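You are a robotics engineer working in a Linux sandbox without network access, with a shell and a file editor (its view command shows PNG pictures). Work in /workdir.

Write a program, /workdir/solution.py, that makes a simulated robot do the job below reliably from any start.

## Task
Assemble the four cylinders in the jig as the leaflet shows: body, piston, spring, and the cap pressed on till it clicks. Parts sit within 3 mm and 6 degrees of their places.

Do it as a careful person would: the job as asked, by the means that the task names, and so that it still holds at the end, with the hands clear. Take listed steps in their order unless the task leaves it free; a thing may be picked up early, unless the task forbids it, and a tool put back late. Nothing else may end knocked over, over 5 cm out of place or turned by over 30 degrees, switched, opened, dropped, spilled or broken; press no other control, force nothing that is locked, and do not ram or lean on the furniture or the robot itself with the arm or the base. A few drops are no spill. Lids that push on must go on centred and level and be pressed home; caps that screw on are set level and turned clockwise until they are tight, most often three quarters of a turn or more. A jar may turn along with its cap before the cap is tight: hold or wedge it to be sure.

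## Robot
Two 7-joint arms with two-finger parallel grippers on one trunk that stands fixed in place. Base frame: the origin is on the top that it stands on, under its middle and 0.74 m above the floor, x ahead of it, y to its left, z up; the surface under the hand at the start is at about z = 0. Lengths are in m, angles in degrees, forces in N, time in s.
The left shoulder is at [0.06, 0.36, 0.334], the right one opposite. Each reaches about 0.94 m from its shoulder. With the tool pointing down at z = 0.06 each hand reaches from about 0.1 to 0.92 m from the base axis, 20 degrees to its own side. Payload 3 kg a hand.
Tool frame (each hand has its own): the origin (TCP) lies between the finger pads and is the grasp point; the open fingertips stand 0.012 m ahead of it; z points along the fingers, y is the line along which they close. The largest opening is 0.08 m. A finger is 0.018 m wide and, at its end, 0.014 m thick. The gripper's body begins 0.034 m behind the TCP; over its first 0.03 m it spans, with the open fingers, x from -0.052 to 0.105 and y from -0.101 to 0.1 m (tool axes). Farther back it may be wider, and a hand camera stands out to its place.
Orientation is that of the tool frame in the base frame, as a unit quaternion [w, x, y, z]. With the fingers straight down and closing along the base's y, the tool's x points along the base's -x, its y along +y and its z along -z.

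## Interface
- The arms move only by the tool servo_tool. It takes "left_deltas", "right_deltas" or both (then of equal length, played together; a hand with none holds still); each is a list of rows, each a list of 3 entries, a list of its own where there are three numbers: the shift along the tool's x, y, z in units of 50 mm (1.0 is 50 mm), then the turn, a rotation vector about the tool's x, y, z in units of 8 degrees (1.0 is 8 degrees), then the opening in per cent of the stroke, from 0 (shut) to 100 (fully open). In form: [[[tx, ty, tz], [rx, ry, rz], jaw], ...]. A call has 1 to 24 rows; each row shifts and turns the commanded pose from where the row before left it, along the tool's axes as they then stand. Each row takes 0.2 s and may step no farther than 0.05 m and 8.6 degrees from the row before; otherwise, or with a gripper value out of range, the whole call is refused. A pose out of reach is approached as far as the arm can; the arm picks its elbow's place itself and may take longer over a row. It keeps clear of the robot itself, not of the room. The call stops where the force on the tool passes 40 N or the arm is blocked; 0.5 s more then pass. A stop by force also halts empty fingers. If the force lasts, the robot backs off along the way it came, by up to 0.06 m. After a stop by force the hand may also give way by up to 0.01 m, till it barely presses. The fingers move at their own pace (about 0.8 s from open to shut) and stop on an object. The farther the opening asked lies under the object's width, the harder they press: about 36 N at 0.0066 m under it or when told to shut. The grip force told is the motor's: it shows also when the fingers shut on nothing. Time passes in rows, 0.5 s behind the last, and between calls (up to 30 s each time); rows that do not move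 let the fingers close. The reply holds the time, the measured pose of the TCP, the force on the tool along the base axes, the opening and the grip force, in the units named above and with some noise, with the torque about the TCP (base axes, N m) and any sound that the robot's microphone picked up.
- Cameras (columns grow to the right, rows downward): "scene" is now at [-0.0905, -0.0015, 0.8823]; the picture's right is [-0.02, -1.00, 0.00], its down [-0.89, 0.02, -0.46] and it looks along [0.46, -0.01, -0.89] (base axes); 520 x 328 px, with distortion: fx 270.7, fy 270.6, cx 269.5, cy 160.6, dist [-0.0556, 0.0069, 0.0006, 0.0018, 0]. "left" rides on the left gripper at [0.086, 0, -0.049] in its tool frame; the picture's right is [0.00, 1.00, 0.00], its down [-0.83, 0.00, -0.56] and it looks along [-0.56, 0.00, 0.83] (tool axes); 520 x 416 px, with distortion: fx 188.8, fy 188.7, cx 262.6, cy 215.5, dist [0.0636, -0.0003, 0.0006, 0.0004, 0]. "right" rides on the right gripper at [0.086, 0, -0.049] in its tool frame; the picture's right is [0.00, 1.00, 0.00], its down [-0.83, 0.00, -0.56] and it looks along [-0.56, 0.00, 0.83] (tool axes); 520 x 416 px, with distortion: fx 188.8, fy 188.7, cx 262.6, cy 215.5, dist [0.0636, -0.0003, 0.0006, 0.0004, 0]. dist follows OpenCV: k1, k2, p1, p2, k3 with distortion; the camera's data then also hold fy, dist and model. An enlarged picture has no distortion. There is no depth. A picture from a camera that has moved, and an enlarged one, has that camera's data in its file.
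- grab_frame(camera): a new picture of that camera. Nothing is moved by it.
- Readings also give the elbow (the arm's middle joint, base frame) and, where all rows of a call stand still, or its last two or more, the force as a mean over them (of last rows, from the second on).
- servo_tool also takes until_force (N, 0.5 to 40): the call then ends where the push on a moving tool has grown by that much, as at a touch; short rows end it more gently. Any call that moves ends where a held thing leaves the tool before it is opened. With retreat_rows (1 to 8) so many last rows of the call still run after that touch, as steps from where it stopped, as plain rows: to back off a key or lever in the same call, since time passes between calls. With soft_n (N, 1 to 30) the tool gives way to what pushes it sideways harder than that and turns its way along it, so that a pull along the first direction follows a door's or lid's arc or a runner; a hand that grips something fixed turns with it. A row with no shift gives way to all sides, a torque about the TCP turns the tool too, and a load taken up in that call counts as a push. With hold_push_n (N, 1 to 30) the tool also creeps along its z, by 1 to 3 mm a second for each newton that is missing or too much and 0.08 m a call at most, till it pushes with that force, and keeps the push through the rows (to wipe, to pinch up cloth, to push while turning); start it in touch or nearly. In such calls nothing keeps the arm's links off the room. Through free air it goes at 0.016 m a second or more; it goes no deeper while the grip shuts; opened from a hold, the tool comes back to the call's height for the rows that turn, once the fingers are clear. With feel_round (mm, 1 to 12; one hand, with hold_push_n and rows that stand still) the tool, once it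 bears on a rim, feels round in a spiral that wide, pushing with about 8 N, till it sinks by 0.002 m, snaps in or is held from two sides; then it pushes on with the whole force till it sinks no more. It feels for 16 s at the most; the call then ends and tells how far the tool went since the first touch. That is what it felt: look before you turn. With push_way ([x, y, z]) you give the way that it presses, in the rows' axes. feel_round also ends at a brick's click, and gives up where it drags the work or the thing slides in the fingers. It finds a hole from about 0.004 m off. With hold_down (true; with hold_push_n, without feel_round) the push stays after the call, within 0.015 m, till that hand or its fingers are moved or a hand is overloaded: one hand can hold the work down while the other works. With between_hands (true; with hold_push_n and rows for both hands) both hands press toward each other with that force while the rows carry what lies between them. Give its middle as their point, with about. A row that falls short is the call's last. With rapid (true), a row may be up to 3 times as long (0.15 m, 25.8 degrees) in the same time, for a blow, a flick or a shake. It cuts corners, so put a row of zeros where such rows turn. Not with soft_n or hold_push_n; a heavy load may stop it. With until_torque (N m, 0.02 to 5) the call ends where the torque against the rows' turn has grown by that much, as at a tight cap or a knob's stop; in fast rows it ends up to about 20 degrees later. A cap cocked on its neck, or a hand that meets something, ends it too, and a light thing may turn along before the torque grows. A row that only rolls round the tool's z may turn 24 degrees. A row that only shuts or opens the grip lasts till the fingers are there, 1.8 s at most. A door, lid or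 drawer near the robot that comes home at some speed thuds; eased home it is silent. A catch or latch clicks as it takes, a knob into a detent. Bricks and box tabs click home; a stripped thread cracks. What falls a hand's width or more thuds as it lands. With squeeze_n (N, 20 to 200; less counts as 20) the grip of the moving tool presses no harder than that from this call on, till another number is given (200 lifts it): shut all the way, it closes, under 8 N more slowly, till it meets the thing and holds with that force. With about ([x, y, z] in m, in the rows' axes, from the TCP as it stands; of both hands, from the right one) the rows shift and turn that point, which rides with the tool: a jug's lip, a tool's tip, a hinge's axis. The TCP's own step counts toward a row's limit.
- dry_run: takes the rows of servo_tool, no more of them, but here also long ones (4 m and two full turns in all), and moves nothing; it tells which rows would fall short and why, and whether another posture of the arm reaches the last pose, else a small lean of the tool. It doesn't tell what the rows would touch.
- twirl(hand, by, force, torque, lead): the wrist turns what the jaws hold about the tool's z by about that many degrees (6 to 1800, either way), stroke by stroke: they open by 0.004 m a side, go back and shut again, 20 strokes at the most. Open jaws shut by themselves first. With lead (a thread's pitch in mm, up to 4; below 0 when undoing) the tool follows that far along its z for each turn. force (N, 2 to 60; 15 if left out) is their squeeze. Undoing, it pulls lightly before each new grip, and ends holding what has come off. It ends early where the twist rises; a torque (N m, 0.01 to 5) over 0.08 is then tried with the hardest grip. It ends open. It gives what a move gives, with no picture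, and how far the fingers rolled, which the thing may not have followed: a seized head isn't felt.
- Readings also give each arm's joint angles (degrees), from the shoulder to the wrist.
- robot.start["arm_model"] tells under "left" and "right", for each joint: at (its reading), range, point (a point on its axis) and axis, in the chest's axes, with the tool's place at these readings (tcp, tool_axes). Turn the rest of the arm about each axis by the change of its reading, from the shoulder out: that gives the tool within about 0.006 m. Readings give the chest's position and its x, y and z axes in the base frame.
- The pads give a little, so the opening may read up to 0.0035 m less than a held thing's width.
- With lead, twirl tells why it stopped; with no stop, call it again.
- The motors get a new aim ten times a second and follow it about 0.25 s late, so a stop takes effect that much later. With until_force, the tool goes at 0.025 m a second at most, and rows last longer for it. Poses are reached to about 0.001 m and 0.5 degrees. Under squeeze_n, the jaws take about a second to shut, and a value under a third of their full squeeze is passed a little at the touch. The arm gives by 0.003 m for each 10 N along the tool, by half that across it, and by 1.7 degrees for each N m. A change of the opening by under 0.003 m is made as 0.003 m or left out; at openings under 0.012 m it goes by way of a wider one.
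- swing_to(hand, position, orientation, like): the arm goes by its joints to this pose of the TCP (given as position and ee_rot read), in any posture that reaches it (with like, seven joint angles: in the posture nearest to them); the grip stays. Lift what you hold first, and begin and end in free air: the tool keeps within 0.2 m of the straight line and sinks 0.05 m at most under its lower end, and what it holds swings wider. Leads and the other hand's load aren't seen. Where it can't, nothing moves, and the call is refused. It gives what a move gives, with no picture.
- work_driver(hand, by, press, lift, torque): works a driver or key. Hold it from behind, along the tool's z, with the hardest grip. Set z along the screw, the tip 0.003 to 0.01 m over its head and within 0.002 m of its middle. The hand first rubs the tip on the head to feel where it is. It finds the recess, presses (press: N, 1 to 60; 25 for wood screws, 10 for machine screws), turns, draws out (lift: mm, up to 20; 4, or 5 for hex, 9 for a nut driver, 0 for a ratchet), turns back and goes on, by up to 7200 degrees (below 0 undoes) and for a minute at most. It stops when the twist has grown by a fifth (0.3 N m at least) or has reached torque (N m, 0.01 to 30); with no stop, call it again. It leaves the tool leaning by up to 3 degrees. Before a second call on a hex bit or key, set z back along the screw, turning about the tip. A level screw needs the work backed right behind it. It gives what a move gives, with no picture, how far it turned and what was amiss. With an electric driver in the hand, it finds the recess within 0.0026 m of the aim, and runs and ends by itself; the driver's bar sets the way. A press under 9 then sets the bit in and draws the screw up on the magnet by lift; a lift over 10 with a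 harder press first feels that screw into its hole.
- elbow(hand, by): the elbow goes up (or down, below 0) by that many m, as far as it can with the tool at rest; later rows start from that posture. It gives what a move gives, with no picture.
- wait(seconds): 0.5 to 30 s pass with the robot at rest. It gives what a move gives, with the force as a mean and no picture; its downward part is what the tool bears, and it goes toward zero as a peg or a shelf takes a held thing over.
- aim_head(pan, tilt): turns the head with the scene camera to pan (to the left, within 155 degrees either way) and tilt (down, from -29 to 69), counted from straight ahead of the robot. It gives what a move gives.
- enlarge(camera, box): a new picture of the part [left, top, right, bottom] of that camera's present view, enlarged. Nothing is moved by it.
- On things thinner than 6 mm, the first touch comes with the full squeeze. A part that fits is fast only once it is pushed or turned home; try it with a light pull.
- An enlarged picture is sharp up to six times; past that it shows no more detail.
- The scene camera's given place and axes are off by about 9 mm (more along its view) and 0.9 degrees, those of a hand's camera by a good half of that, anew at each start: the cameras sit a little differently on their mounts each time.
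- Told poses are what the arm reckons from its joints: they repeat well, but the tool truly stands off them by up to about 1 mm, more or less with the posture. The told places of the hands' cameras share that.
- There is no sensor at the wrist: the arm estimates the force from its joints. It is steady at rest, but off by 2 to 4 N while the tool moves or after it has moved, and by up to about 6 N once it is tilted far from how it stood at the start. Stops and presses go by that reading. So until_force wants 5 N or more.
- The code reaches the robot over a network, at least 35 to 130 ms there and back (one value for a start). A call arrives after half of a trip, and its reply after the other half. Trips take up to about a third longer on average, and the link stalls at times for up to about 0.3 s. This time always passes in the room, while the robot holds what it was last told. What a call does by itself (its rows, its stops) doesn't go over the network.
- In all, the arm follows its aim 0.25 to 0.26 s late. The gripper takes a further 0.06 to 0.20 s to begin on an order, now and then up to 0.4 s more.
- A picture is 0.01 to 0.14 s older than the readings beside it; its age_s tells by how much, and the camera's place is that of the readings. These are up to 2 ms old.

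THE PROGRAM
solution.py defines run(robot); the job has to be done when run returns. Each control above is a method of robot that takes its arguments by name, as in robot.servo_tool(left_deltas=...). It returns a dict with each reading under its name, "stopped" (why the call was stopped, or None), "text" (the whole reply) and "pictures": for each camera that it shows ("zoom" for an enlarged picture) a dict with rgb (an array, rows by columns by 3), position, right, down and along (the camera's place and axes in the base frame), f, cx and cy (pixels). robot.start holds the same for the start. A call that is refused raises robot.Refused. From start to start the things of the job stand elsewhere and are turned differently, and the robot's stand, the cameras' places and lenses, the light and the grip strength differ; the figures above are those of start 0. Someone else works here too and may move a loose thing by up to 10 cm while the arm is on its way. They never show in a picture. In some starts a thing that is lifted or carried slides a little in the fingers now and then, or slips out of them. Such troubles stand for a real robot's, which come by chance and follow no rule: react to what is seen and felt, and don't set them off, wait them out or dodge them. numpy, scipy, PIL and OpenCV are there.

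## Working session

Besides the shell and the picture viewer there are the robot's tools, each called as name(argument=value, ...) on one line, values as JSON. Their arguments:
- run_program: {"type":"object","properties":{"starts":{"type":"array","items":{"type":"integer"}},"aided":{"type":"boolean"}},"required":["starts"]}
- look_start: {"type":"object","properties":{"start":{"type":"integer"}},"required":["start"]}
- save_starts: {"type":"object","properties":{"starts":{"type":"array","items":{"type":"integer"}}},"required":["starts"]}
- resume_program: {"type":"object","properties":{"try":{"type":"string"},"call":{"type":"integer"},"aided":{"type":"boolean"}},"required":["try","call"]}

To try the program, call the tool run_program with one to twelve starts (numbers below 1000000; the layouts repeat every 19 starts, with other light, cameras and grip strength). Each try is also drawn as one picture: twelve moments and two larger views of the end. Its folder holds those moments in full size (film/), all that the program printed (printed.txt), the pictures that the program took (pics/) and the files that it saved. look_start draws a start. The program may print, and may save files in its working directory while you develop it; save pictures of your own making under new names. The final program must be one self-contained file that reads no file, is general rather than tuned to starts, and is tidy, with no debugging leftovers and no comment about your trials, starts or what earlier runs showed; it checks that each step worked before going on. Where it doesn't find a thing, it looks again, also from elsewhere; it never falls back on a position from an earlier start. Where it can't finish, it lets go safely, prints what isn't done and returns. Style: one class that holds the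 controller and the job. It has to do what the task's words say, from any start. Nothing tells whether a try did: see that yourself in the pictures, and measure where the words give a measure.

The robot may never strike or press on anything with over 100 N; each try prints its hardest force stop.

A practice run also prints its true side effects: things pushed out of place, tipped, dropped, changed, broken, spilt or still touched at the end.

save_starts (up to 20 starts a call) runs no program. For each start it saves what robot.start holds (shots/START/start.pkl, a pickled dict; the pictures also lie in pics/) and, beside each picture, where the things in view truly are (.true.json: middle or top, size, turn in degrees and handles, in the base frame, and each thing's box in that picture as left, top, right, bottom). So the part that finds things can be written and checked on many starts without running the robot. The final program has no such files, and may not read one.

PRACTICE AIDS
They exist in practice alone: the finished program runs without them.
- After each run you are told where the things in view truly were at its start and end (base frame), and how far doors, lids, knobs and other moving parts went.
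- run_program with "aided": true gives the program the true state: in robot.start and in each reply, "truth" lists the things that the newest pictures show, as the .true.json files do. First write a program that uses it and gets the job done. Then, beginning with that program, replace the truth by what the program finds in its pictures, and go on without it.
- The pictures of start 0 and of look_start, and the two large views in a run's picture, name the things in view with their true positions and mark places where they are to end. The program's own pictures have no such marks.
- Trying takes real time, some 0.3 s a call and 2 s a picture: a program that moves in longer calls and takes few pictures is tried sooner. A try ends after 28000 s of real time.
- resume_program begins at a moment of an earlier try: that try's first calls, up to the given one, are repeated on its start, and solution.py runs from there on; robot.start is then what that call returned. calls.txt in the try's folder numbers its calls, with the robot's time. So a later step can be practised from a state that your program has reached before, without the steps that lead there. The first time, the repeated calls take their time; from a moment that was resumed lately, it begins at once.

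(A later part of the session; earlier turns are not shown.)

View /workdir/v/s0.png

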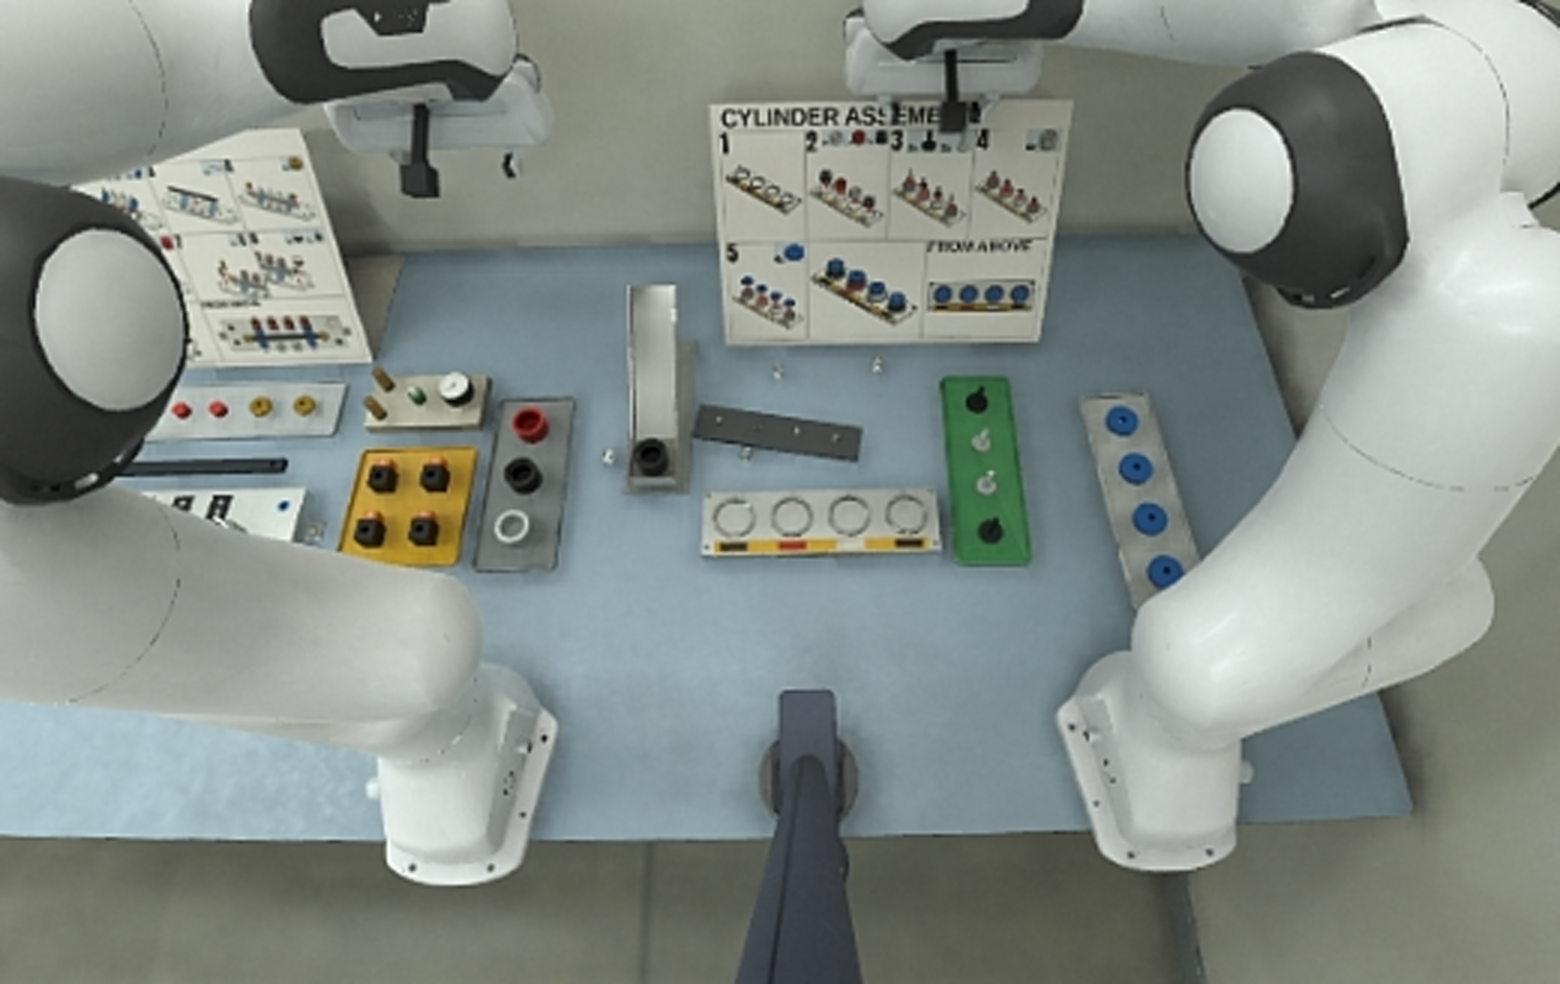

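View /workdir/v/m0.png

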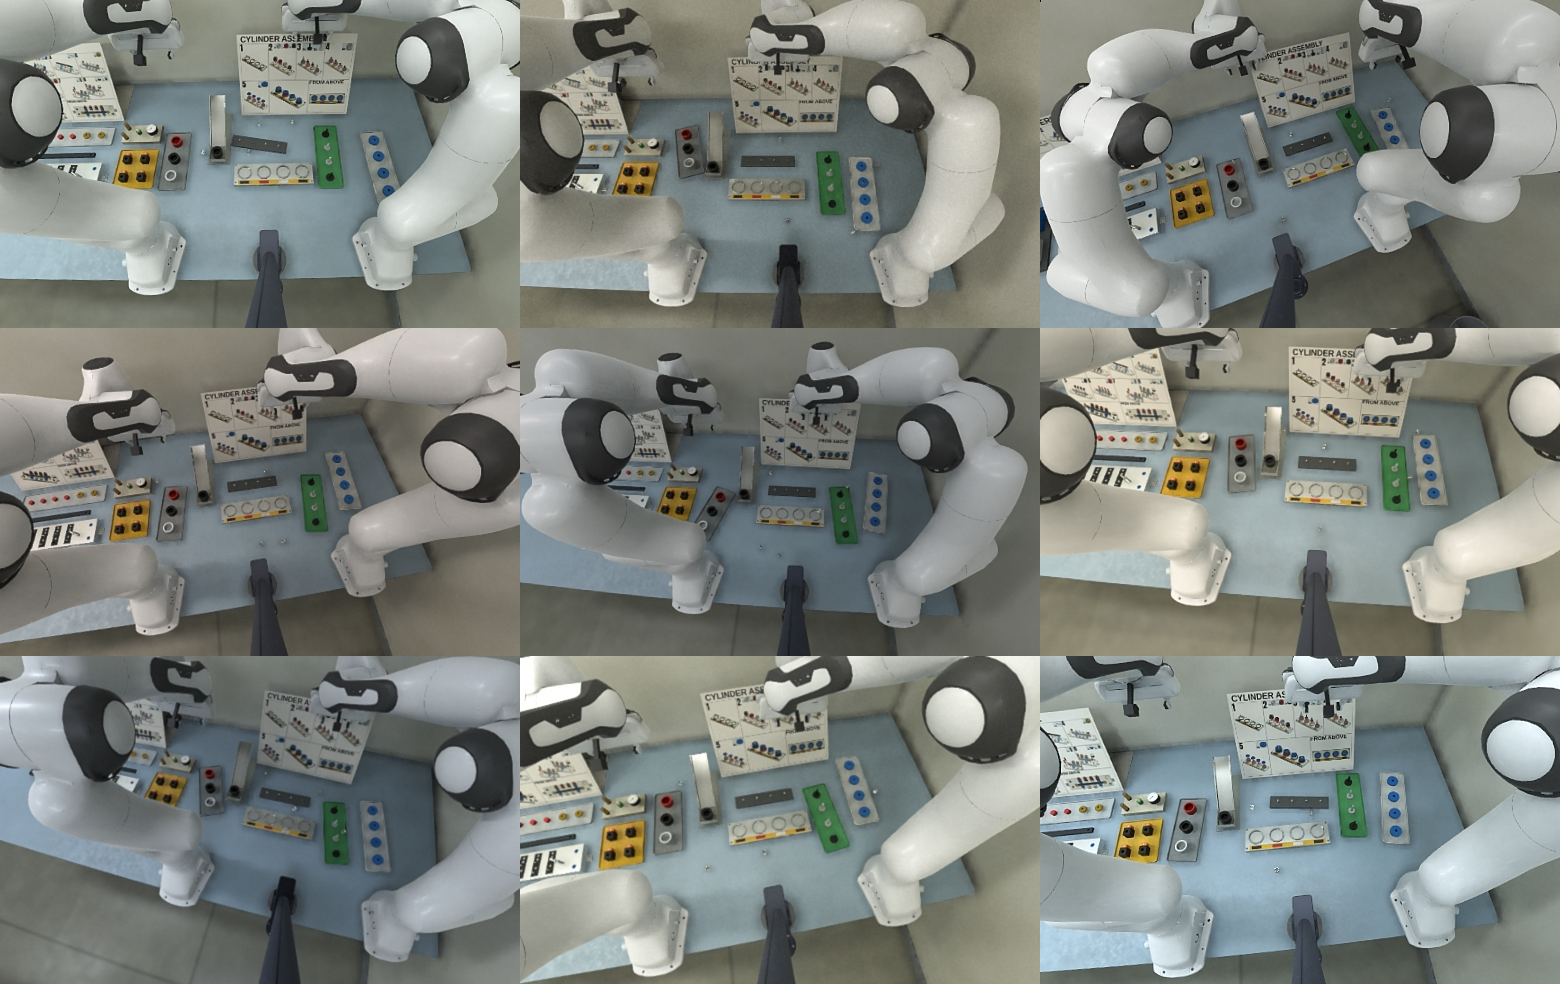

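View /workdir/v/m9.png

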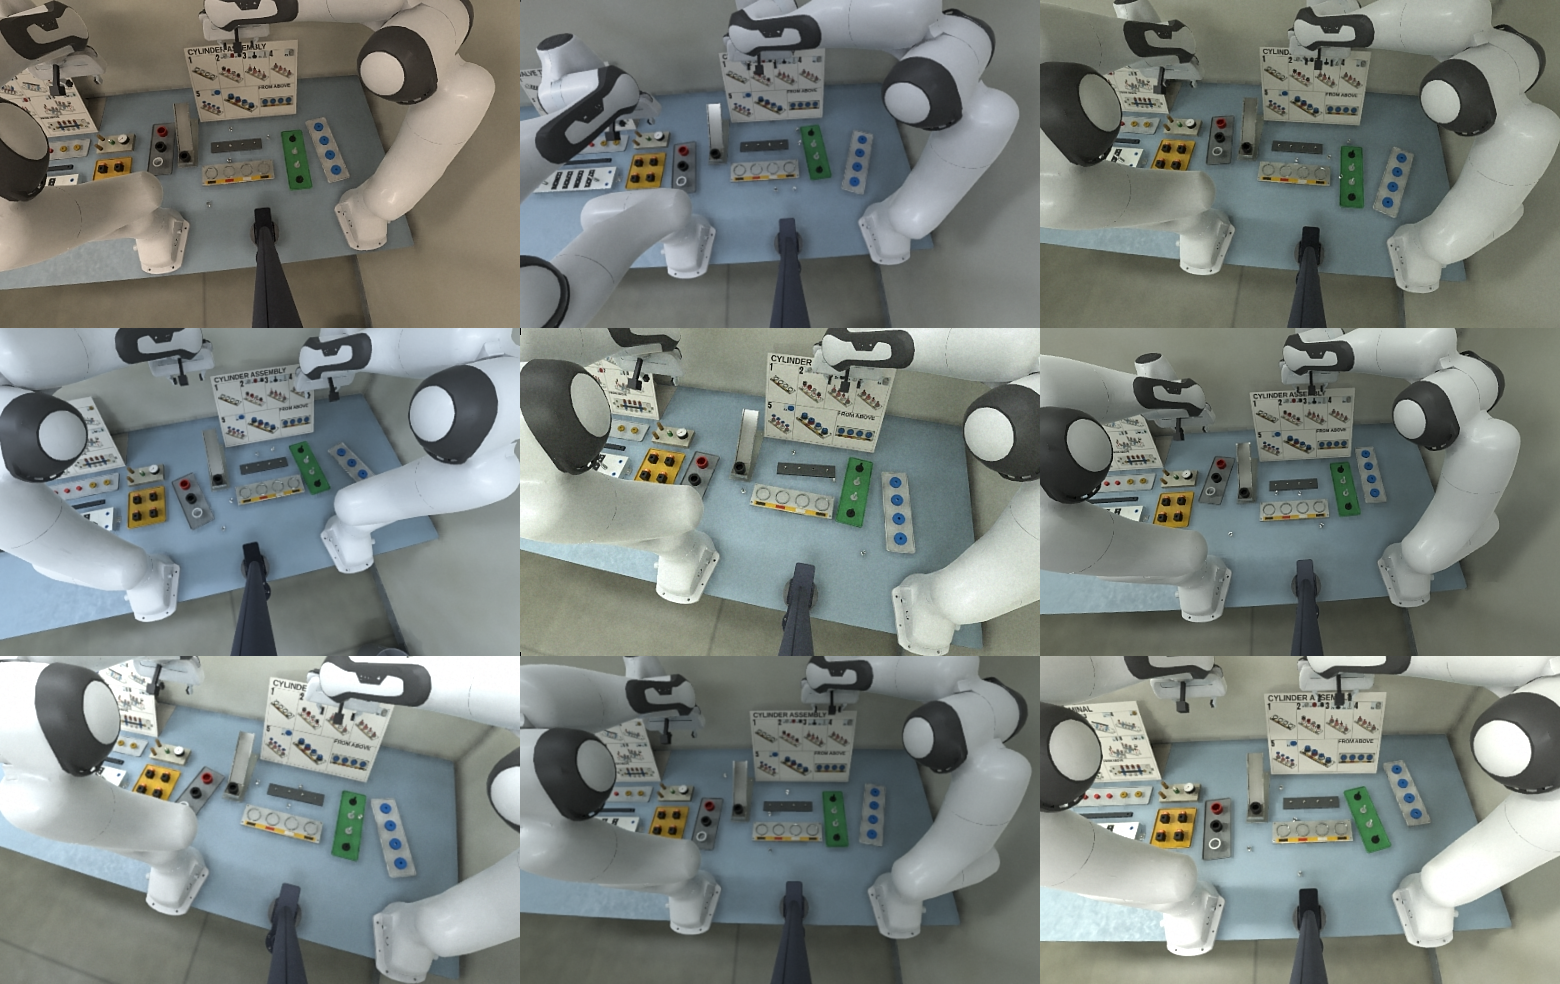

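```bash
cd /workdir; python3 -c "
import json,pickle
for i in range(19):
    T={}
    for c in ('scene','left','right'):
        for t in json.load(open(f'shots/{i}/pics/000_{c}.true.json'))['things']:
            T[(t['name'],tuple(t['centre']))]=t
    d=pickle.load(open(f'shots/{i}/start.pkl','rb'))
    print(i,len(T),'L',d['left_position'],'R',d['right_position'],d['head pan, tilt'],d['pictures']['scene']['position'],d['pictures']['scene']['f'],d['pictures']['left']['f'],d['pictures']['right']['f'])
    print('   springs',[(t['centre'],t['tilt'],t['yaw']) for k,t in sorted(T.items()) if 'spring' in k[0]])
    print('   bodies',[(k[0][:3],t['centre']) for k,t in sorted(T.items()) if 'body' in k[0]])
    print('   pist',[(k[0][:3],t['centre'][:2]) for k,t in sorted(T.items()) if 'piston' in k[0]], 'caps',[t['centre'][:2] for k,t in sorted(T.items()) if 'cap' in k[0]][::3])
"
```

```text
0 16 L [0.554, 0.3323, 0.3209] R [0.6647, -0.1552, 0.2822] [-1.2, 62.6] [-0.0905 -0.0015  0.8823] 270.7 188.8 188.8
   springs [([0.389, 0.241, 0.007], 0, -171.0), ([0.39, 0.07, 0.007], 90, 67.0), ([0.512, 0.03, 0.007], 0, 144.0), ([0.521, -0.101, 0.007], 0, -16.0)]
   bodies [('bla', [0.359, 0.342, 0.017]), ('bla', [0.368, 0.18, 0.041]), ('red', [0.431, 0.343, 0.017]), ('sil', [0.287, 0.341, 0.017])]
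   pist [('lar', [0.277, -0.22]), ('lar', [0.457, -0.225]), ('sma', [0.337, -0.222]), ('sma', [0.397, -0.223])] caps [[0.219, -0.415], [0.423, -0.405]]
1 16 L [0.5086, 0.468, 0.334] R [0.6423, 0.0334, 0.2699] [-0.2, 60.1] [-8.710e-02 -3.000e-04  8.854e-01] 262.7 188.8 188.8
   springs [([0.515, 0.034, 0.007], 0, 80.0)]
   bodies [('bla', [0.368, 0.28, 0.041]), ('bla', [0.463, 0.402, 0.017]), ('red', [0.533, 0.422, 0.017]), ('sil', [0.394, 0.382, 0.017])]
   pist [('lar', [0.237, -0.157]), ('lar', [0.417, -0.154]), ('sma', [0.297, -0.156]), ('sma', [0.357, -0.155])] caps [[0.184, -0.272], [0.387, -0.281]]
2 16 L [0.6693, -0.055, 0.2494] R [0.4146, -0.4899, 0.35] [-20.6, 62.7] [-0.0951 -0.0244  0.8822] 245.7 188.8 188.8
   springs [([0.483, -0.168, 0.007], 0, 33.0), ([0.507, -0.661, 0.007], 0, 70.0)]
   bodies [('bla', [0.333, 0.118, 0.017]), ('bla', [0.368, -0.02, 0.041]), ('red', [0.405, 0.117, 0.017]), ('sil', [0.261, 0.119, 0.017])]
   pist [('lar', [0.308, -0.442]), ('lar', [0.488, -0.44]), ('sma', [0.368, -0.441]), ('sma', [0.428, -0.44])] caps [[0.232, -0.559], [0.434, -0.586]]
3 16 L [0.4721, 0.3011, 0.2808] R [0.4928, -0.1707, 0.3233] [-10.1, 61.6] [-0.0902 -0.0125  0.8835] 235.9 188.8 188.8
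   springs [([0.464, -0.088, 0.007], 0, -82.0), ([0.49, 0.386, 0.007], 0, -73.0)]
   bodies [('bla', [0.334, 0.315, 0.017]), ('bla', [0.368, 0.18, 0.041]), ('red', [0.406, 0.308, 0.017]), ('sil', [0.263, 0.322, 0.017])]
   pist [('lar', [0.2, -0.244]), ('lar', [0.378, -0.271]), ('sma', [0.259, -0.253]), ('sma', [0.318, -0.262])] caps [[0.272, -0.403], [0.476, -0.415]]
4 16 L [0.5443, 0.3909, 0.251] R [0.6264, -0.0504, 0.2425] [4.1, 59.9] [-0.0869  0.0052  0.8856] 228.6 188.8 188.8
   springs [([0.506, 0.133, 0.007], 0, 158.0)]
   bodies [('bla', [0.292, 0.36, 0.017]), ('bla', [0.368, 0.23, 0.041]), ('red', [0.361, 0.339, 0.017]), ('sil', [0.223, 0.382, 0.017])]
   pist [('lar', [0.227, -0.196]), ('lar', [0.406, -0.181]), ('sma', [0.287, -0.191]), ('sma', [0.346, -0.186])] caps [[0.286, -0.318], [0.486, -0.357]]
5 16 L [0.508, 0.3276, 0.3351] R [0.5699, -0.1752, 0.2516] [3.2, 64.3] [-0.093   0.0037  0.8802] 277.8 188.8 188.8
   springs [([0.484, -0.006, 0.007], 0, 131.0), ([0.575, -0.365, 0.007], 90, 88.0)]
   bodies [('bla', [0.388, 0.181, 0.043]), ('bla', [0.398, 0.292, 0.017]), ('red', [0.469, 0.305, 0.017]), ('sil', [0.327, 0.28, 0.017])]
   pist [('lar', [0.284, -0.261]), ('lar', [0.464, -0.262]), ('sma', [0.344, -0.261]), ('sma', [0.404, -0.262])] caps [[0.316, -0.39], [0.52, -0.386]]
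6 16 L [0.4966, 0.4527, 0.2687] R [0.611, -0.0476, 0.2563] [14.5, 65.1] [-0.0961  0.0165  0.8793] 245.8 188.8 188.8
   springs [([0.467, -0.059, 0.007], 0, -96.0), ([0.515, 0.184, 0.007], 0, -172.0)]
   bodies [('bla', [0.375, 0.281, 0.041]), ('bla', [0.377, 0.393, 0.017]), ('red', [0.444, 0.42, 0.017]), ('sil', [0.31, 0.366, 0.017])]
   pist [('lar', [0.221, -0.157]), ('lar', [0.398, -0.126]), ('sma', [0.28, -0.147]), ('sma', [0.339, -0.136])] caps [[0.232, -0.309], [0.434, -0.276]]
7 16 L [0.4424, 0.3359, 0.3154] R [0.5294, -0.145, 0.2453] [-10.5, 64.2] [-0.0939 -0.0123  0.8803] 270.2 188.8 188.8
   springs [([0.536, 0.281, 0.007], 0, -65.0), ([0.413, -0.02, 0.009], 0, -90.0)]
   bodies [('bla', [0.368, 0.18, 0.041]), ('bla', [0.386, 0.327, 0.017]), ('red', [0.458, 0.327, 0.017]), ('sil', [0.314, 0.327, 0.017])]
   pist [('lar', [0.211, -0.227]), ('lar', [0.39, -0.21]), ('sma', [0.271, -0.221]), ('sma', [0.33, -0.215])] caps [[0.288, -0.359], [0.492, -0.363]]
8 16 L [0.5871, 0.3735, 0.3332] R [0.5342, -0.1065, 0.3235] [-5.6, 63.4] [-0.092  -0.0067  0.8813] 279.3 188.8 188.8
   springs [([0.37, -0.061, 0.007], 90, -100.0), ([0.418, 0.146, 0.007], 0, -122.0), ([0.486, 0.268, 0.011], 0, 65.0)]
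   bodies [('bla', [0.359, 0.369, 0.017]), ('bla', [0.368, 0.23, 0.041]), ('red', [0.431, 0.363, 0.017]), ('sil', [0.287, 0.376, 0.017])]
   pist [('lar', [0.307, -0.196]), ('lar', [0.486, -0.21]), ('sma', [0.367, -0.201]), ('sma', [0.427, -0.205])] caps [[0.271, -0.335], [0.472, -0.373]]
9 16 L [0.46, 0.5085, 0.3348] R [0.5658, 0.0265, 0.3265] [-6.0, 66.2] [-0.096  -0.0068  0.8781] 234.2 188.8 188.8
   springs [([0.389, -0.056, 0.007], 0, 129.0), ([0.446, 0.102, 0.007], 0, 20.0)]
   bodies [('bla', [0.318, 0.28, 0.041]), ('bla', [0.384, 0.39, 0.017]), ('red', [0.456, 0.389, 0.017]), ('sil', [0.312, 0.391, 0.017])]
   pist [('lar', [0.19, -0.155]), ('lar', [0.37, -0.154]), ('sma', [0.25, -0.155]), ('sma', [0.31, -0.155])] caps [[0.212, -0.305], [0.414, -0.274]]
10 16 L [0.3463, 0.4419, 0.3196] R [0.5396, 0.0535, 0.3278] [-5.0, 63.9] [-0.0926 -0.0059  0.8807] 229.9 188.8 188.8
   springs [([0.417, -0.073, 0.007], 0, 0.0), ([0.485, -0.067, 0.007], 90, -156.0)]
   bodies [('bla', [0.332, 0.421, 0.017]), ('bla', [0.368, 0.28, 0.041]), ('red', [0.404, 0.429, 0.017]), ('sil', [0.261, 0.414, 0.017])]
   pist [('lar', [0.283, -0.145]), ('lar', [0.462, -0.129]), ('sma', [0.343, -0.139]), ('sma', [0.402, -0.134])] caps [[0.22, -0.279], [0.412, -0.349]]
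11 16 L [0.4742, 0.476, 0.2775] R [0.6018, 0.0137, 0.2851] [4.6, 62.7] [-0.0909  0.0056  0.8822] 243.3 188.8 188.8
   springs [([0.458, -0.134, 0.007], 0, -73.0)]
   bodies [('bla', [0.375, 0.276, 0.041]), ('bla', [0.428, 0.407, 0.017]), ('red', [0.499, 0.418, 0.017]), ('sil', [0.357, 0.396, 0.017])]
   pist [('lar', [0.215, -0.143]), ('lar', [0.395, -0.144]), ('sma', [0.275, -0.143]), ('sma', [0.335, -0.144])] caps [[0.202, -0.276], [0.394, -0.346]]
12 16 L [0.6222, 0.101, 0.3275] R [0.5027, -0.3469, 0.283] [-12.4, 64.2] [-0.0943 -0.0145  0.8804] 229.0 188.8 188.8
   springs [([0.479, -0.103, 0.007], 0, -103.0), ([0.488, -0.178, 0.007], 0, -169.0), ([0.413, -0.12, 0.009], 0, -90.0)]
   bodies [('bla', [0.318, 0.2, 0.017]), ('bla', [0.368, 0.08, 0.041]), ('red', [0.387, 0.221, 0.017]), ('sil', [0.249, 0.179, 0.017])]
   pist [('lar', [0.277, -0.322]), ('lar', [0.456, -0.3]), ('sma', [0.337, -0.315]), ('sma', [0.396, -0.308])] caps [[0.279, -0.528]]
13 16 L [0.4704, 0.5087, 0.3099] R [0.6002, -0.0228, 0.2666] [10.5, 63.7] [-0.0932  0.0124  0.8809] 279.6 188.8 188.8
   springs [([0.49, 0.112, 0.007], 0, 164.0)]
   bodies [('bla', [0.305, 0.433, 0.017]), ('bla', [0.368, 0.28, 0.041]), ('red', [0.377, 0.43, 0.017])]
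   pist [('lar', [0.286, -0.12]), ('lar', [0.466, -0.135]), ('sma', [0.346, -0.125]), ('sma', [0.406, -0.13])] caps [[0.227, -0.285], [0.43, -0.264]]
14 16 L [0.5406, 0.3875, 0.2416] R [0.6558, -0.0562, 0.3001] [-3.5, 61.6] [-0.0892 -0.0043  0.8835] 229.7 188.8 188.8
   springs []
   bodies [('bla', [0.368, 0.23, 0.041]), ('bla', [0.463, 0.366, 0.017]), ('red', [0.534, 0.353, 0.017]), ('sil', [0.392, 0.379, 0.017])]
   pist [('lar', [0.294, -0.192]), ('lar', [0.474, -0.184]), ('sma', [0.354, -0.19]), ('sma', [0.414, -0.187])] caps [[0.348, -0.313], [0.552, -0.311]]
15 16 L [0.5014, 0.4737, 0.3263] R [0.5431, -0.0128, 0.3043] [14.9, 64.9] [-0.096   0.017   0.8796] 271.8 188.8 188.8
   springs [([0.368, 0.073, 0.007], 0, -92.0), ([0.39, -0.183, 0.011], 0, -167.0), ([0.436, 0.209, 0.007], 0, 90.0), ([0.46, 0.048, 0.007], 90, 86.0)]
   bodies [('bla', [0.327, 0.414, 0.017]), ('bla', [0.368, 0.28, 0.041]), ('red', [0.397, 0.396, 0.017]), ('sil', [0.257, 0.433, 0.017])]
   pist [('lar', [0.265, -0.151]), ('lar', [0.445, -0.151]), ('sma', [0.325, -0.151]), ('sma', [0.385, -0.151])] caps [[0.253, -0.334], [0.446, -0.269]]
16 16 L [0.5369, 0.4041, 0.2989] R [0.6748, -0.1221, 0.2904] [0.4, 62.7] [-9.060e-02  5.000e-04  8.821e-01] 238.4 188.8 188.8
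   springs [([0.377, 0.106, 0.007], 0, 100.0), ([0.486, 0.034, 0.007], 0, -40.0), ([0.576, 0.326, 0.007], 0, 121.0)]
   bodies [('bla', [0.333, 0.368, 0.017]), ('bla', [0.378, 0.233, 0.041]), ('red', [0.404, 0.365, 0.017]), ('sil', [0.261, 0.37, 0.017])]
   pist [('lar', [0.27, -0.168]), ('lar', [0.45, -0.165]), ('sma', [0.33, -0.167]), ('sma', [0.39, -0.166])] caps [[0.284, -0.309], [0.483, -0.352]]
17 16 L [0.5843, 0.3163, 0.3287] R [0.568, -0.0949, 0.3485] [-1.0, 63.0] [-0.0911 -0.0011  0.8817] 267.3 188.8 188.8
   springs [([0.484, 0.092, 0.007], 0, 16.0)]
   bodies [('bla', [0.323, 0.322, 0.017]), ('bla', [0.377, 0.178, 0.041]), ('red', [0.394, 0.329, 0.017]), ('sil', [0.251, 0.315, 0.017])]
   pist [('lar', [0.255, -0.239]), ('lar', [0.43, -0.197]), ('sma', [0.313, -0.225]), ('sma', [0.372, -0.211])] caps [[0.349, -0.402], [0.551, -0.368]]
18 16 L [0.615, 0.2672, 0.2578] R [0.5769, -0.2361, 0.2937] [-1.9, 64.0] [-0.0925 -0.0022  0.8805] 299.4 188.8 188.8
   springs [([0.502, 0.07, 0.007], 0, -101.0)]
   bodies [('bla', [0.362, 0.287, 0.017]), ('bla', [0.368, 0.18, 0.041]), ('red', [0.433, 0.293, 0.017]), ('sil', [0.29, 0.282, 0.017])]
   pist [('lar', [0.233, -0.215]), ('lar', [0.411, -0.242]), ('sma', [0.292, -0.224]), ('sma', [0.352, -0.233])] caps [[0.334, -0.387], [0.537, -0.363]]
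```

```bash
cd /workdir; cat > solution.py <<'EOF'
import numpy as np, cv2, pickle
from scipy.spatial.transform import Rotation as Rot
def run(robot):
    def save(n,p):
        cv2.imwrite(n+'.png',p['rgb'][:,:,::-1])
    r=robot.servo_tool(right_deltas=[[[0.5,-0.9*0.7,-0.2],[0,0,0],100]]*8, left_deltas=[[[0.2,0.2,-0.1],[0,0,0],100]]*8)
    print(r['text']); print(r.keys(), r['pictures'].keys())
    for i,b in enumerate([[235,30,355,120],[235,30,300,80],[290,30,355,80],[235,70,300,120],[290,70,355,120],[228,130,320,190],[155,95,240,190],[305,115,400,200]]):
        r=robot.enlarge(camera='scene',box=b)
        p=r['pictures']['zoom']
        print(r['text'],p['rgb'].shape,{k:v for k,v in p.items() if k!='rgb'})
EOF
```

```text
(no output)
```

run_program(starts=[0], aided=true)

```text
start 0: the program ran to its end; ended at 3 s after 9 calls; force stops 0; side effects: none; picture: runs/003_start0/film.png
truly, at the start (base frame, m): black cylinder body middle [0.368, 0.18, 0.041], turned -90.0 degrees; small silver piston middle [0.397, -0.223, 0.024], turned -91.0 degrees; return spring middle [0.39, 0.07, 0.007], turned 67.0 degrees; red cylinder body middle [0.431, 0.343, 0.017], turned -89.0 degrees; large black piston middle [0.277, -0.22, 0.024], turned -91.0 degrees; return spring middle [0.521, -0.101, 0.007], turned -16.0 degrees; silver cylinder body middle [0.287, 0.341, 0.017], turned -89.0 degrees; large black piston middle [0.457, -0.225, 0.024], turned -91.0 degrees; return spring middle [0.389, 0.241, 0.007], turned -171.0 degrees; black cylinder body middle [0.359, 0.342, 0.017], turned -89.0 degrees; small silver piston middle [0.337, -0.222, 0.024], turned -91.0 degrees; return spring middle [0.512, 0.03, 0.007], turned 144.0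 degrees; blue end cap middle [0.219, -0.415, 0.01], turned -87.0 degrees; blue end cap middle [0.287, -0.412, 0.01], turned -87.0 degrees; blue end cap middle [0.355, -0.408, 0.01], turned -87.0 degrees; blue end cap middle [0.423, -0.405, 0.01], turned -87.0 degrees
truly, at the end (base frame, m): black cylinder body middle [0.368, 0.18, 0.041], turned -90.0 degrees; small silver piston middle [0.397, -0.223, 0.024], turned -91.0 degrees; return spring middle [0.39, 0.07, 0.007], turned 67.0 degrees; red cylinder body middle [0.431, 0.343, 0.017], turned -89.0 degrees; large black piston middle [0.277, -0.22, 0.024], turned -91.0 degrees; return spring middle [0.521, -0.101, 0.007], turned -16.0 degrees; silver cylinder body middle [0.287, 0.341, 0.017], turned -89.0 degrees; large black piston middle [0.457, -0.225, 0.024], turned -91.0 degrees; return spring middle [0.389, 0.241, 0.007], turned -171.0 degrees; black cylinder body middle [0.359, 0.342, 0.017], turned -89.0 degrees; small silver piston middle [0.337, -0.222, 0.024], turned -91.0 degrees; return spring middle [0.512, 0.03, 0.007], turned 144.0 degrees; blue end cap middle [0.219, -0.415, 0.01], turned -87.0 degrees; blue end cap middle [0.287, -0.412, 0.01], turned -87.0 degrees; blue end cap middle [0.355, -0.408, 0.01], turned -87.0 degrees; blue end cap middle [0.423, -0.405, 0.01], turned -87.0 degrees
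w a turn about the tool's z of", 'chest position', 'chest axes', 'head pan, tilt', 'truth', 'pictures']) dict_keys([])
3.54 times; it has an f, cx and cy of its own (327, 520, 3) {'position': array([-0.0905, -0.0015,  0.8823]), 'right': array([-0.0215, -0.9998,  0.    ]), 'down': array([-0.8874,  0.0191, -0.4606]), 'along': array([ 0.4605, -0.0099, -0.8876]), 'f': 959.4, 'cx': 168.3, 'cy': 471.4, 'age_s': 0.05}
6.34 times; it has an f, cx and cy of its own (327, 520, 3) {'position': array([-0.0905, -0.0015,  0.8823]), 'right': array([-0.0215, -0.9998,  0.    ]), 'down': array([-0.8874,  0.0191, -0.4606]), 'along': array([ 0.4605, -0.0099, -0.8876]), 'f': 1716.8, 'cx': 273.7, 'cy': 841.4, 'age_s': 0.033}
6.30 times; it has an f, cx and cy of its own (327, 520, 3) {'position': array([-0.0905, -0.0015,  0.8823]), 'right': array([-0.0215, -0.9998,  0.    ]), 'down': array([-0.8874,  0.0191, -0.4606]), 'along': array([ 0.4605, -0.0099, -0.8876]), 'f': 1704.8, 'cx': -78.3, 'cy': 837.8, 'age_s': 0.026}
6.46 times; it has an f, cx and cy of its own (327, 520, 3) {'position': array([-0.0905, -0.0015,  0.8823]), 'right': array([-0.0215, -0.9998,  0.    ]), 'down': array([-0.8874,  0.0191, -0.4606]), 'along': array([ 0.4605, -0.0099, -0.8876]), 'f': 1747.5, 'cx': 273.6, 'cy': 589.8, 'age_s': 0.042}
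6.42 times; it has an f, cx and cy of its own (327, 520, 3) {'position': array([-0.0905, -0.0015,  0.8823]), 'right': array([-0.0215, -0.9998,  0.    ]), 'down': array([-0.8874,  0.0191, -0.4606]), 'along': array([ 0.4605, -0.0099, -0.8876]), 'f': 1738.1, 'cx': -83.2, 'cy': 588.4, 'age_s': 0.035}
5.44 times; it has an f, cx and cy of its own (327, 520, 3) {'position': array([-0.0905, -0.0015,  0.8823]), 'right': array([-0.0215, -0.9998,  0.    ]), 'down': array([-0.8874,  0.0191, -0.4606]), 'along': array([ 0.4605, -0.0099, -0.8876]), 'f': 1473.8, 'cx': 235.5, 'cy': 167.1, 'age_s': 0.029}
3.40 times; it has an f, cx and cy of its own (327, 520, 3) {'position': array([-0.0905, -0.0015,  0.8823]), 'right': array([-0.0215, -0.9998,  0.    ]), 'down': array([-0.8874,  0.0191, -0.4606]), 'along': array([ 0.4605, -0.0099, -0.8876]), 'f': 919.7, 'cx': 507.8, 'cy': 226.4, 'age_s': 0.035}
3.80 times; it has an f, cx and cy of its own (327, 520, 3) {'position': array([-0.0905, -0.0015,  0.8823]), 'right': array([-0.0215, -0.9998,  0.    ]), 'down': array([-0.8874,  0.0191, -0.4606]), 'along': array([ 0.4605, -0.0099, -0.8876]), 'f': 1029.0, 'cx': -58.5, 'cy': 175.8, 'age_s': 0.028}
```

```bash
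cd /workdir; ls -R runs/003_start0; cat runs/003_start0/calls.txt; head -40 runs/003_start0/printed.txt | cut -c1-1500; cat > mont.py <<'EOF'
import sys,cv2,numpy as np
def mont(files,out,cols=3,scale=1.0,label=True):
    ims=[cv2.imread(f) if isinstance(f,str) else f for f in files]
    h=max(i.shape[0] for i in ims); w=max(i.shape[1] for i in ims)
    T=[]
    for f,i in zip(files,ims):
        t=np.zeros((h,w,3),np.uint8); t[:i.shape[0],:i.shape[1]]=i
        if scale!=1: t=cv2.resize(t,None,fx=scale,fy=scale,interpolation=cv2.INTER_CUBIC if scale>1 else cv2.INTER_AREA)
        if label and isinstance(f,str): cv2.putText(t,f.split('/')[-1][:-4],(3,12),0,0.4,(0,255,255),1)
        T.append(t)
    while len(T)%cols: T.append(T[0]*0)
    cv2.imwrite(out,np.vstack([np.hstack(T[j:j+cols]) for j in range(0,len(T),cols)]))
if __name__=='__main__':
    mont(sys.argv[4:],sys.argv[1],int(sys.argv[2]),float(sys.argv[3]))
EOF
python3 mont.py v/a.png 3 1 runs/003_start0/pics/*zoom.png
```

```text
runs/003_start0:
calls.txt
film
film.png
pics
printed.txt
solution.py

runs/003_start0/film:
00_0s.png
01_0s.png
02_0s.png
03_0s.png
04_0s.png
05_0s.png
06_3s.png
07_3s.png
08_3s.png
09_3s.png
10_3s.png
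11_3s.png

runs/003_start0/pics:
000_left.json
000_left.png
000_right.json
000_right.png
000_scene.json
000_scene.png
002_zoom.json
002_zoom.png
003_zoom.json
003_zoom.png
004_zoom.json
004_zoom.png
005_zoom.json
005_zoom.png
006_zoom.json
006_zoom.png
007_zoom.json
007_zoom.png
008_zoom.json
008_zoom.png
009_zoom.json
009_zoom.png
1 2.9 s servo_tool
2 3.0 s enlarge
3 3.0 s enlarge
4 3.1 s enlarge
5 3.1 s enlarge
6 3.2 s enlarge
7 3.2 s enlarge
8 3.3 s enlarge
9 3.4 s enlarge
time: 2.9
left_position: [0.4737, 0.4121, 0.3606]
left_ee_rot: [0.001, 0.0, 1.0, 0.0]
left_ft_force: [0.5, 1.0, -0.2]
left_moment: [0.0, 0.08, -0.06]
left_opening: 0.08
left_grip_force: 0.0
left_joint angles: [-4.5, -24.1, -2.4, 139.3, -1.1, 64.8, -6.3]
left_elbow: [0.006, 0.359, 0.6561]
right_position: [0.4649, -0.4071, 0.362]
right_ee_rot: [0.0, 0.0, 1.0, 0.0]
right_ft_force: [0.3, -0.6, -0.2]
right_moment: [0.02, 0.04, -0.01]
right_opening: 0.08
right_grip_force: 0.0
right_joint angles: [1.2, -26.1, -7.1, 140.5, -3.4, 65.4, -3.7]
right_elbow: [-0.0049, -0.372, 0.6541]
left joints allow a turn about the tool's z of: [250.0, -180.0]
right joints allow a turn about the tool's z of: [130.0, -250.0]
chest position: [0.0001, 0.0001, 0.3337]
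chest axes: [[1.0, 0.0, 0.0], [0.0, 1.0, 0.0], [0.0, 0.0, 1.0]]
head pan, tilt: [-1.2, 62.6]
dict_keys(['stopped', 'text', 'time', 'left_position', 'left_ee_rot', 'left_ft_force', 'left_moment', 'left_opening', 'left_grip_force', 'left_joint angles', 'left_elbow', 'right_position', 'right_ee_rot', 'right_ft_force', 'right_moment', 'right_opening', 'right_grip_force', 'right_joint angles', 'right_elbow', "left joints allow a turn about the tool's z of", "right joints allow a turn about the tool's z of", 'chest position', 'chest axes', 'head pan, tilt', 'truth', 'pictures']) dict_keys([])
3.54 times; it has an f, cx and cy of its own (327, 520, 3) {'position': array([-0.0905, -0.0015,  0.8823]), 'right': array([-0.0215, -0.9998,  0.    ]), 'down': array([-0.8874,  0.0191, -0.4606]), 'along': array([ 0.4605, -0.0099, -0.8876]), 'f': 959.4, 'cx': 168.3, 'cy': 471.4, 'age_s': 0.05}
6.34 times; it has an f, cx and cy of its own (327, 520, 3) {'position': array([-0.0905, -0.0015,  0.8823]), 'right': array([-0.0215, -0.9998,  0.    ]), 'down': array([-0.8874,  0.0191, -0.4606]), 'along': array([ 0.4605, -0.0099, -0.8876]), 'f': 1716.8, 'cx': 273.7, 'cy': 841.4, 'age_s': 0.033}
6.30 times; it has an f, cx and cy of its own (327, 520, 3) {'position': array([-0.0905, -0.0015,  0.8823]), 'right': array([-0.0215, -0.9998,  0.    ]), 'down': array([-0.8874,  0.0191, -0.4606]), 'along': array([ 0.4605, -0.0099, -0.8876]), 'f': 1704.8, 'cx': -78.3, 'cy': 837.8, 'age_s': 0.026}
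6.46 times; it has an f, cx and cy of its own (327, 520, 3) {'position': array([-0.0905, -0.0015,  0.8823]), 'right': array([-0.0215, -0.9998,  0.    ]), 'down': array([-0.8874,  0.0191, -0.4606]), 'along': array([ 0.4605, -0.0099, -0.8876]), 'f': 1747.5, 'cx': 273.6, 'cy': 589.8, 'age_s': 0.042}
6.42 times; it has an f, cx and cy of its own (327, 520, 3) {'position': array([-0.0905, -0.0015,  0.8823]), 'right': array([-0.0215, -0.9998,  0.    ]), 'down': array([-0.8874,  0.0191, -0.4606]), 'along': array([ 0.4605, -0.0099, -0.8876]), 'f': 1738.1, 'cx': -83.2, 'cy': 588.4, 'age_s': 0.035}
5.44 times; it has an f, cx and cy of its own (327, 520, 3) {'position': array([-0.0905, -0.0015,  0.8823]), 'right': array([-0.0215, -0.9998,  0.    ]), 'down': array([-0.8874,  0.0191, -0.4606]), 'along': array([ 0.4605, -0.0099, -0.8876]), 'f': 1473.8, 'cx': 235.5, 'cy': 167.1, 'age_s': 0.029}
3.40 times; it has an f, cx and cy of its own (327, 520, 3) {'position': array([-0.0905, -0.0015,  0.8823]), 'right': array([-0.0215, -0.9998,  0.    ]), 'down': array([-0.8874,  0.0191, -0.4606]), 'along': array([ 0.4605, -0.0099, -0.8876]), 'f': 919.7, 'cx': 507.8, 'cy': 226.4, 'age_s': 0.035}
3.80 times; it has an f, cx and cy of its own (327, 520, 3) {'position': array([-0.0905, -0.0015,  0.8823]), 'right': array([-0.0215, -0.9998,  0.    ]), 'down': array([-0.8874,  0.0191, -0.4606]), 'along': array([ 0.4605, -0.0099, -0.8876]), 'f': 1029.0, 'cx': -58.5, 'cy': 175.8, 'age_s': 0.028}
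```

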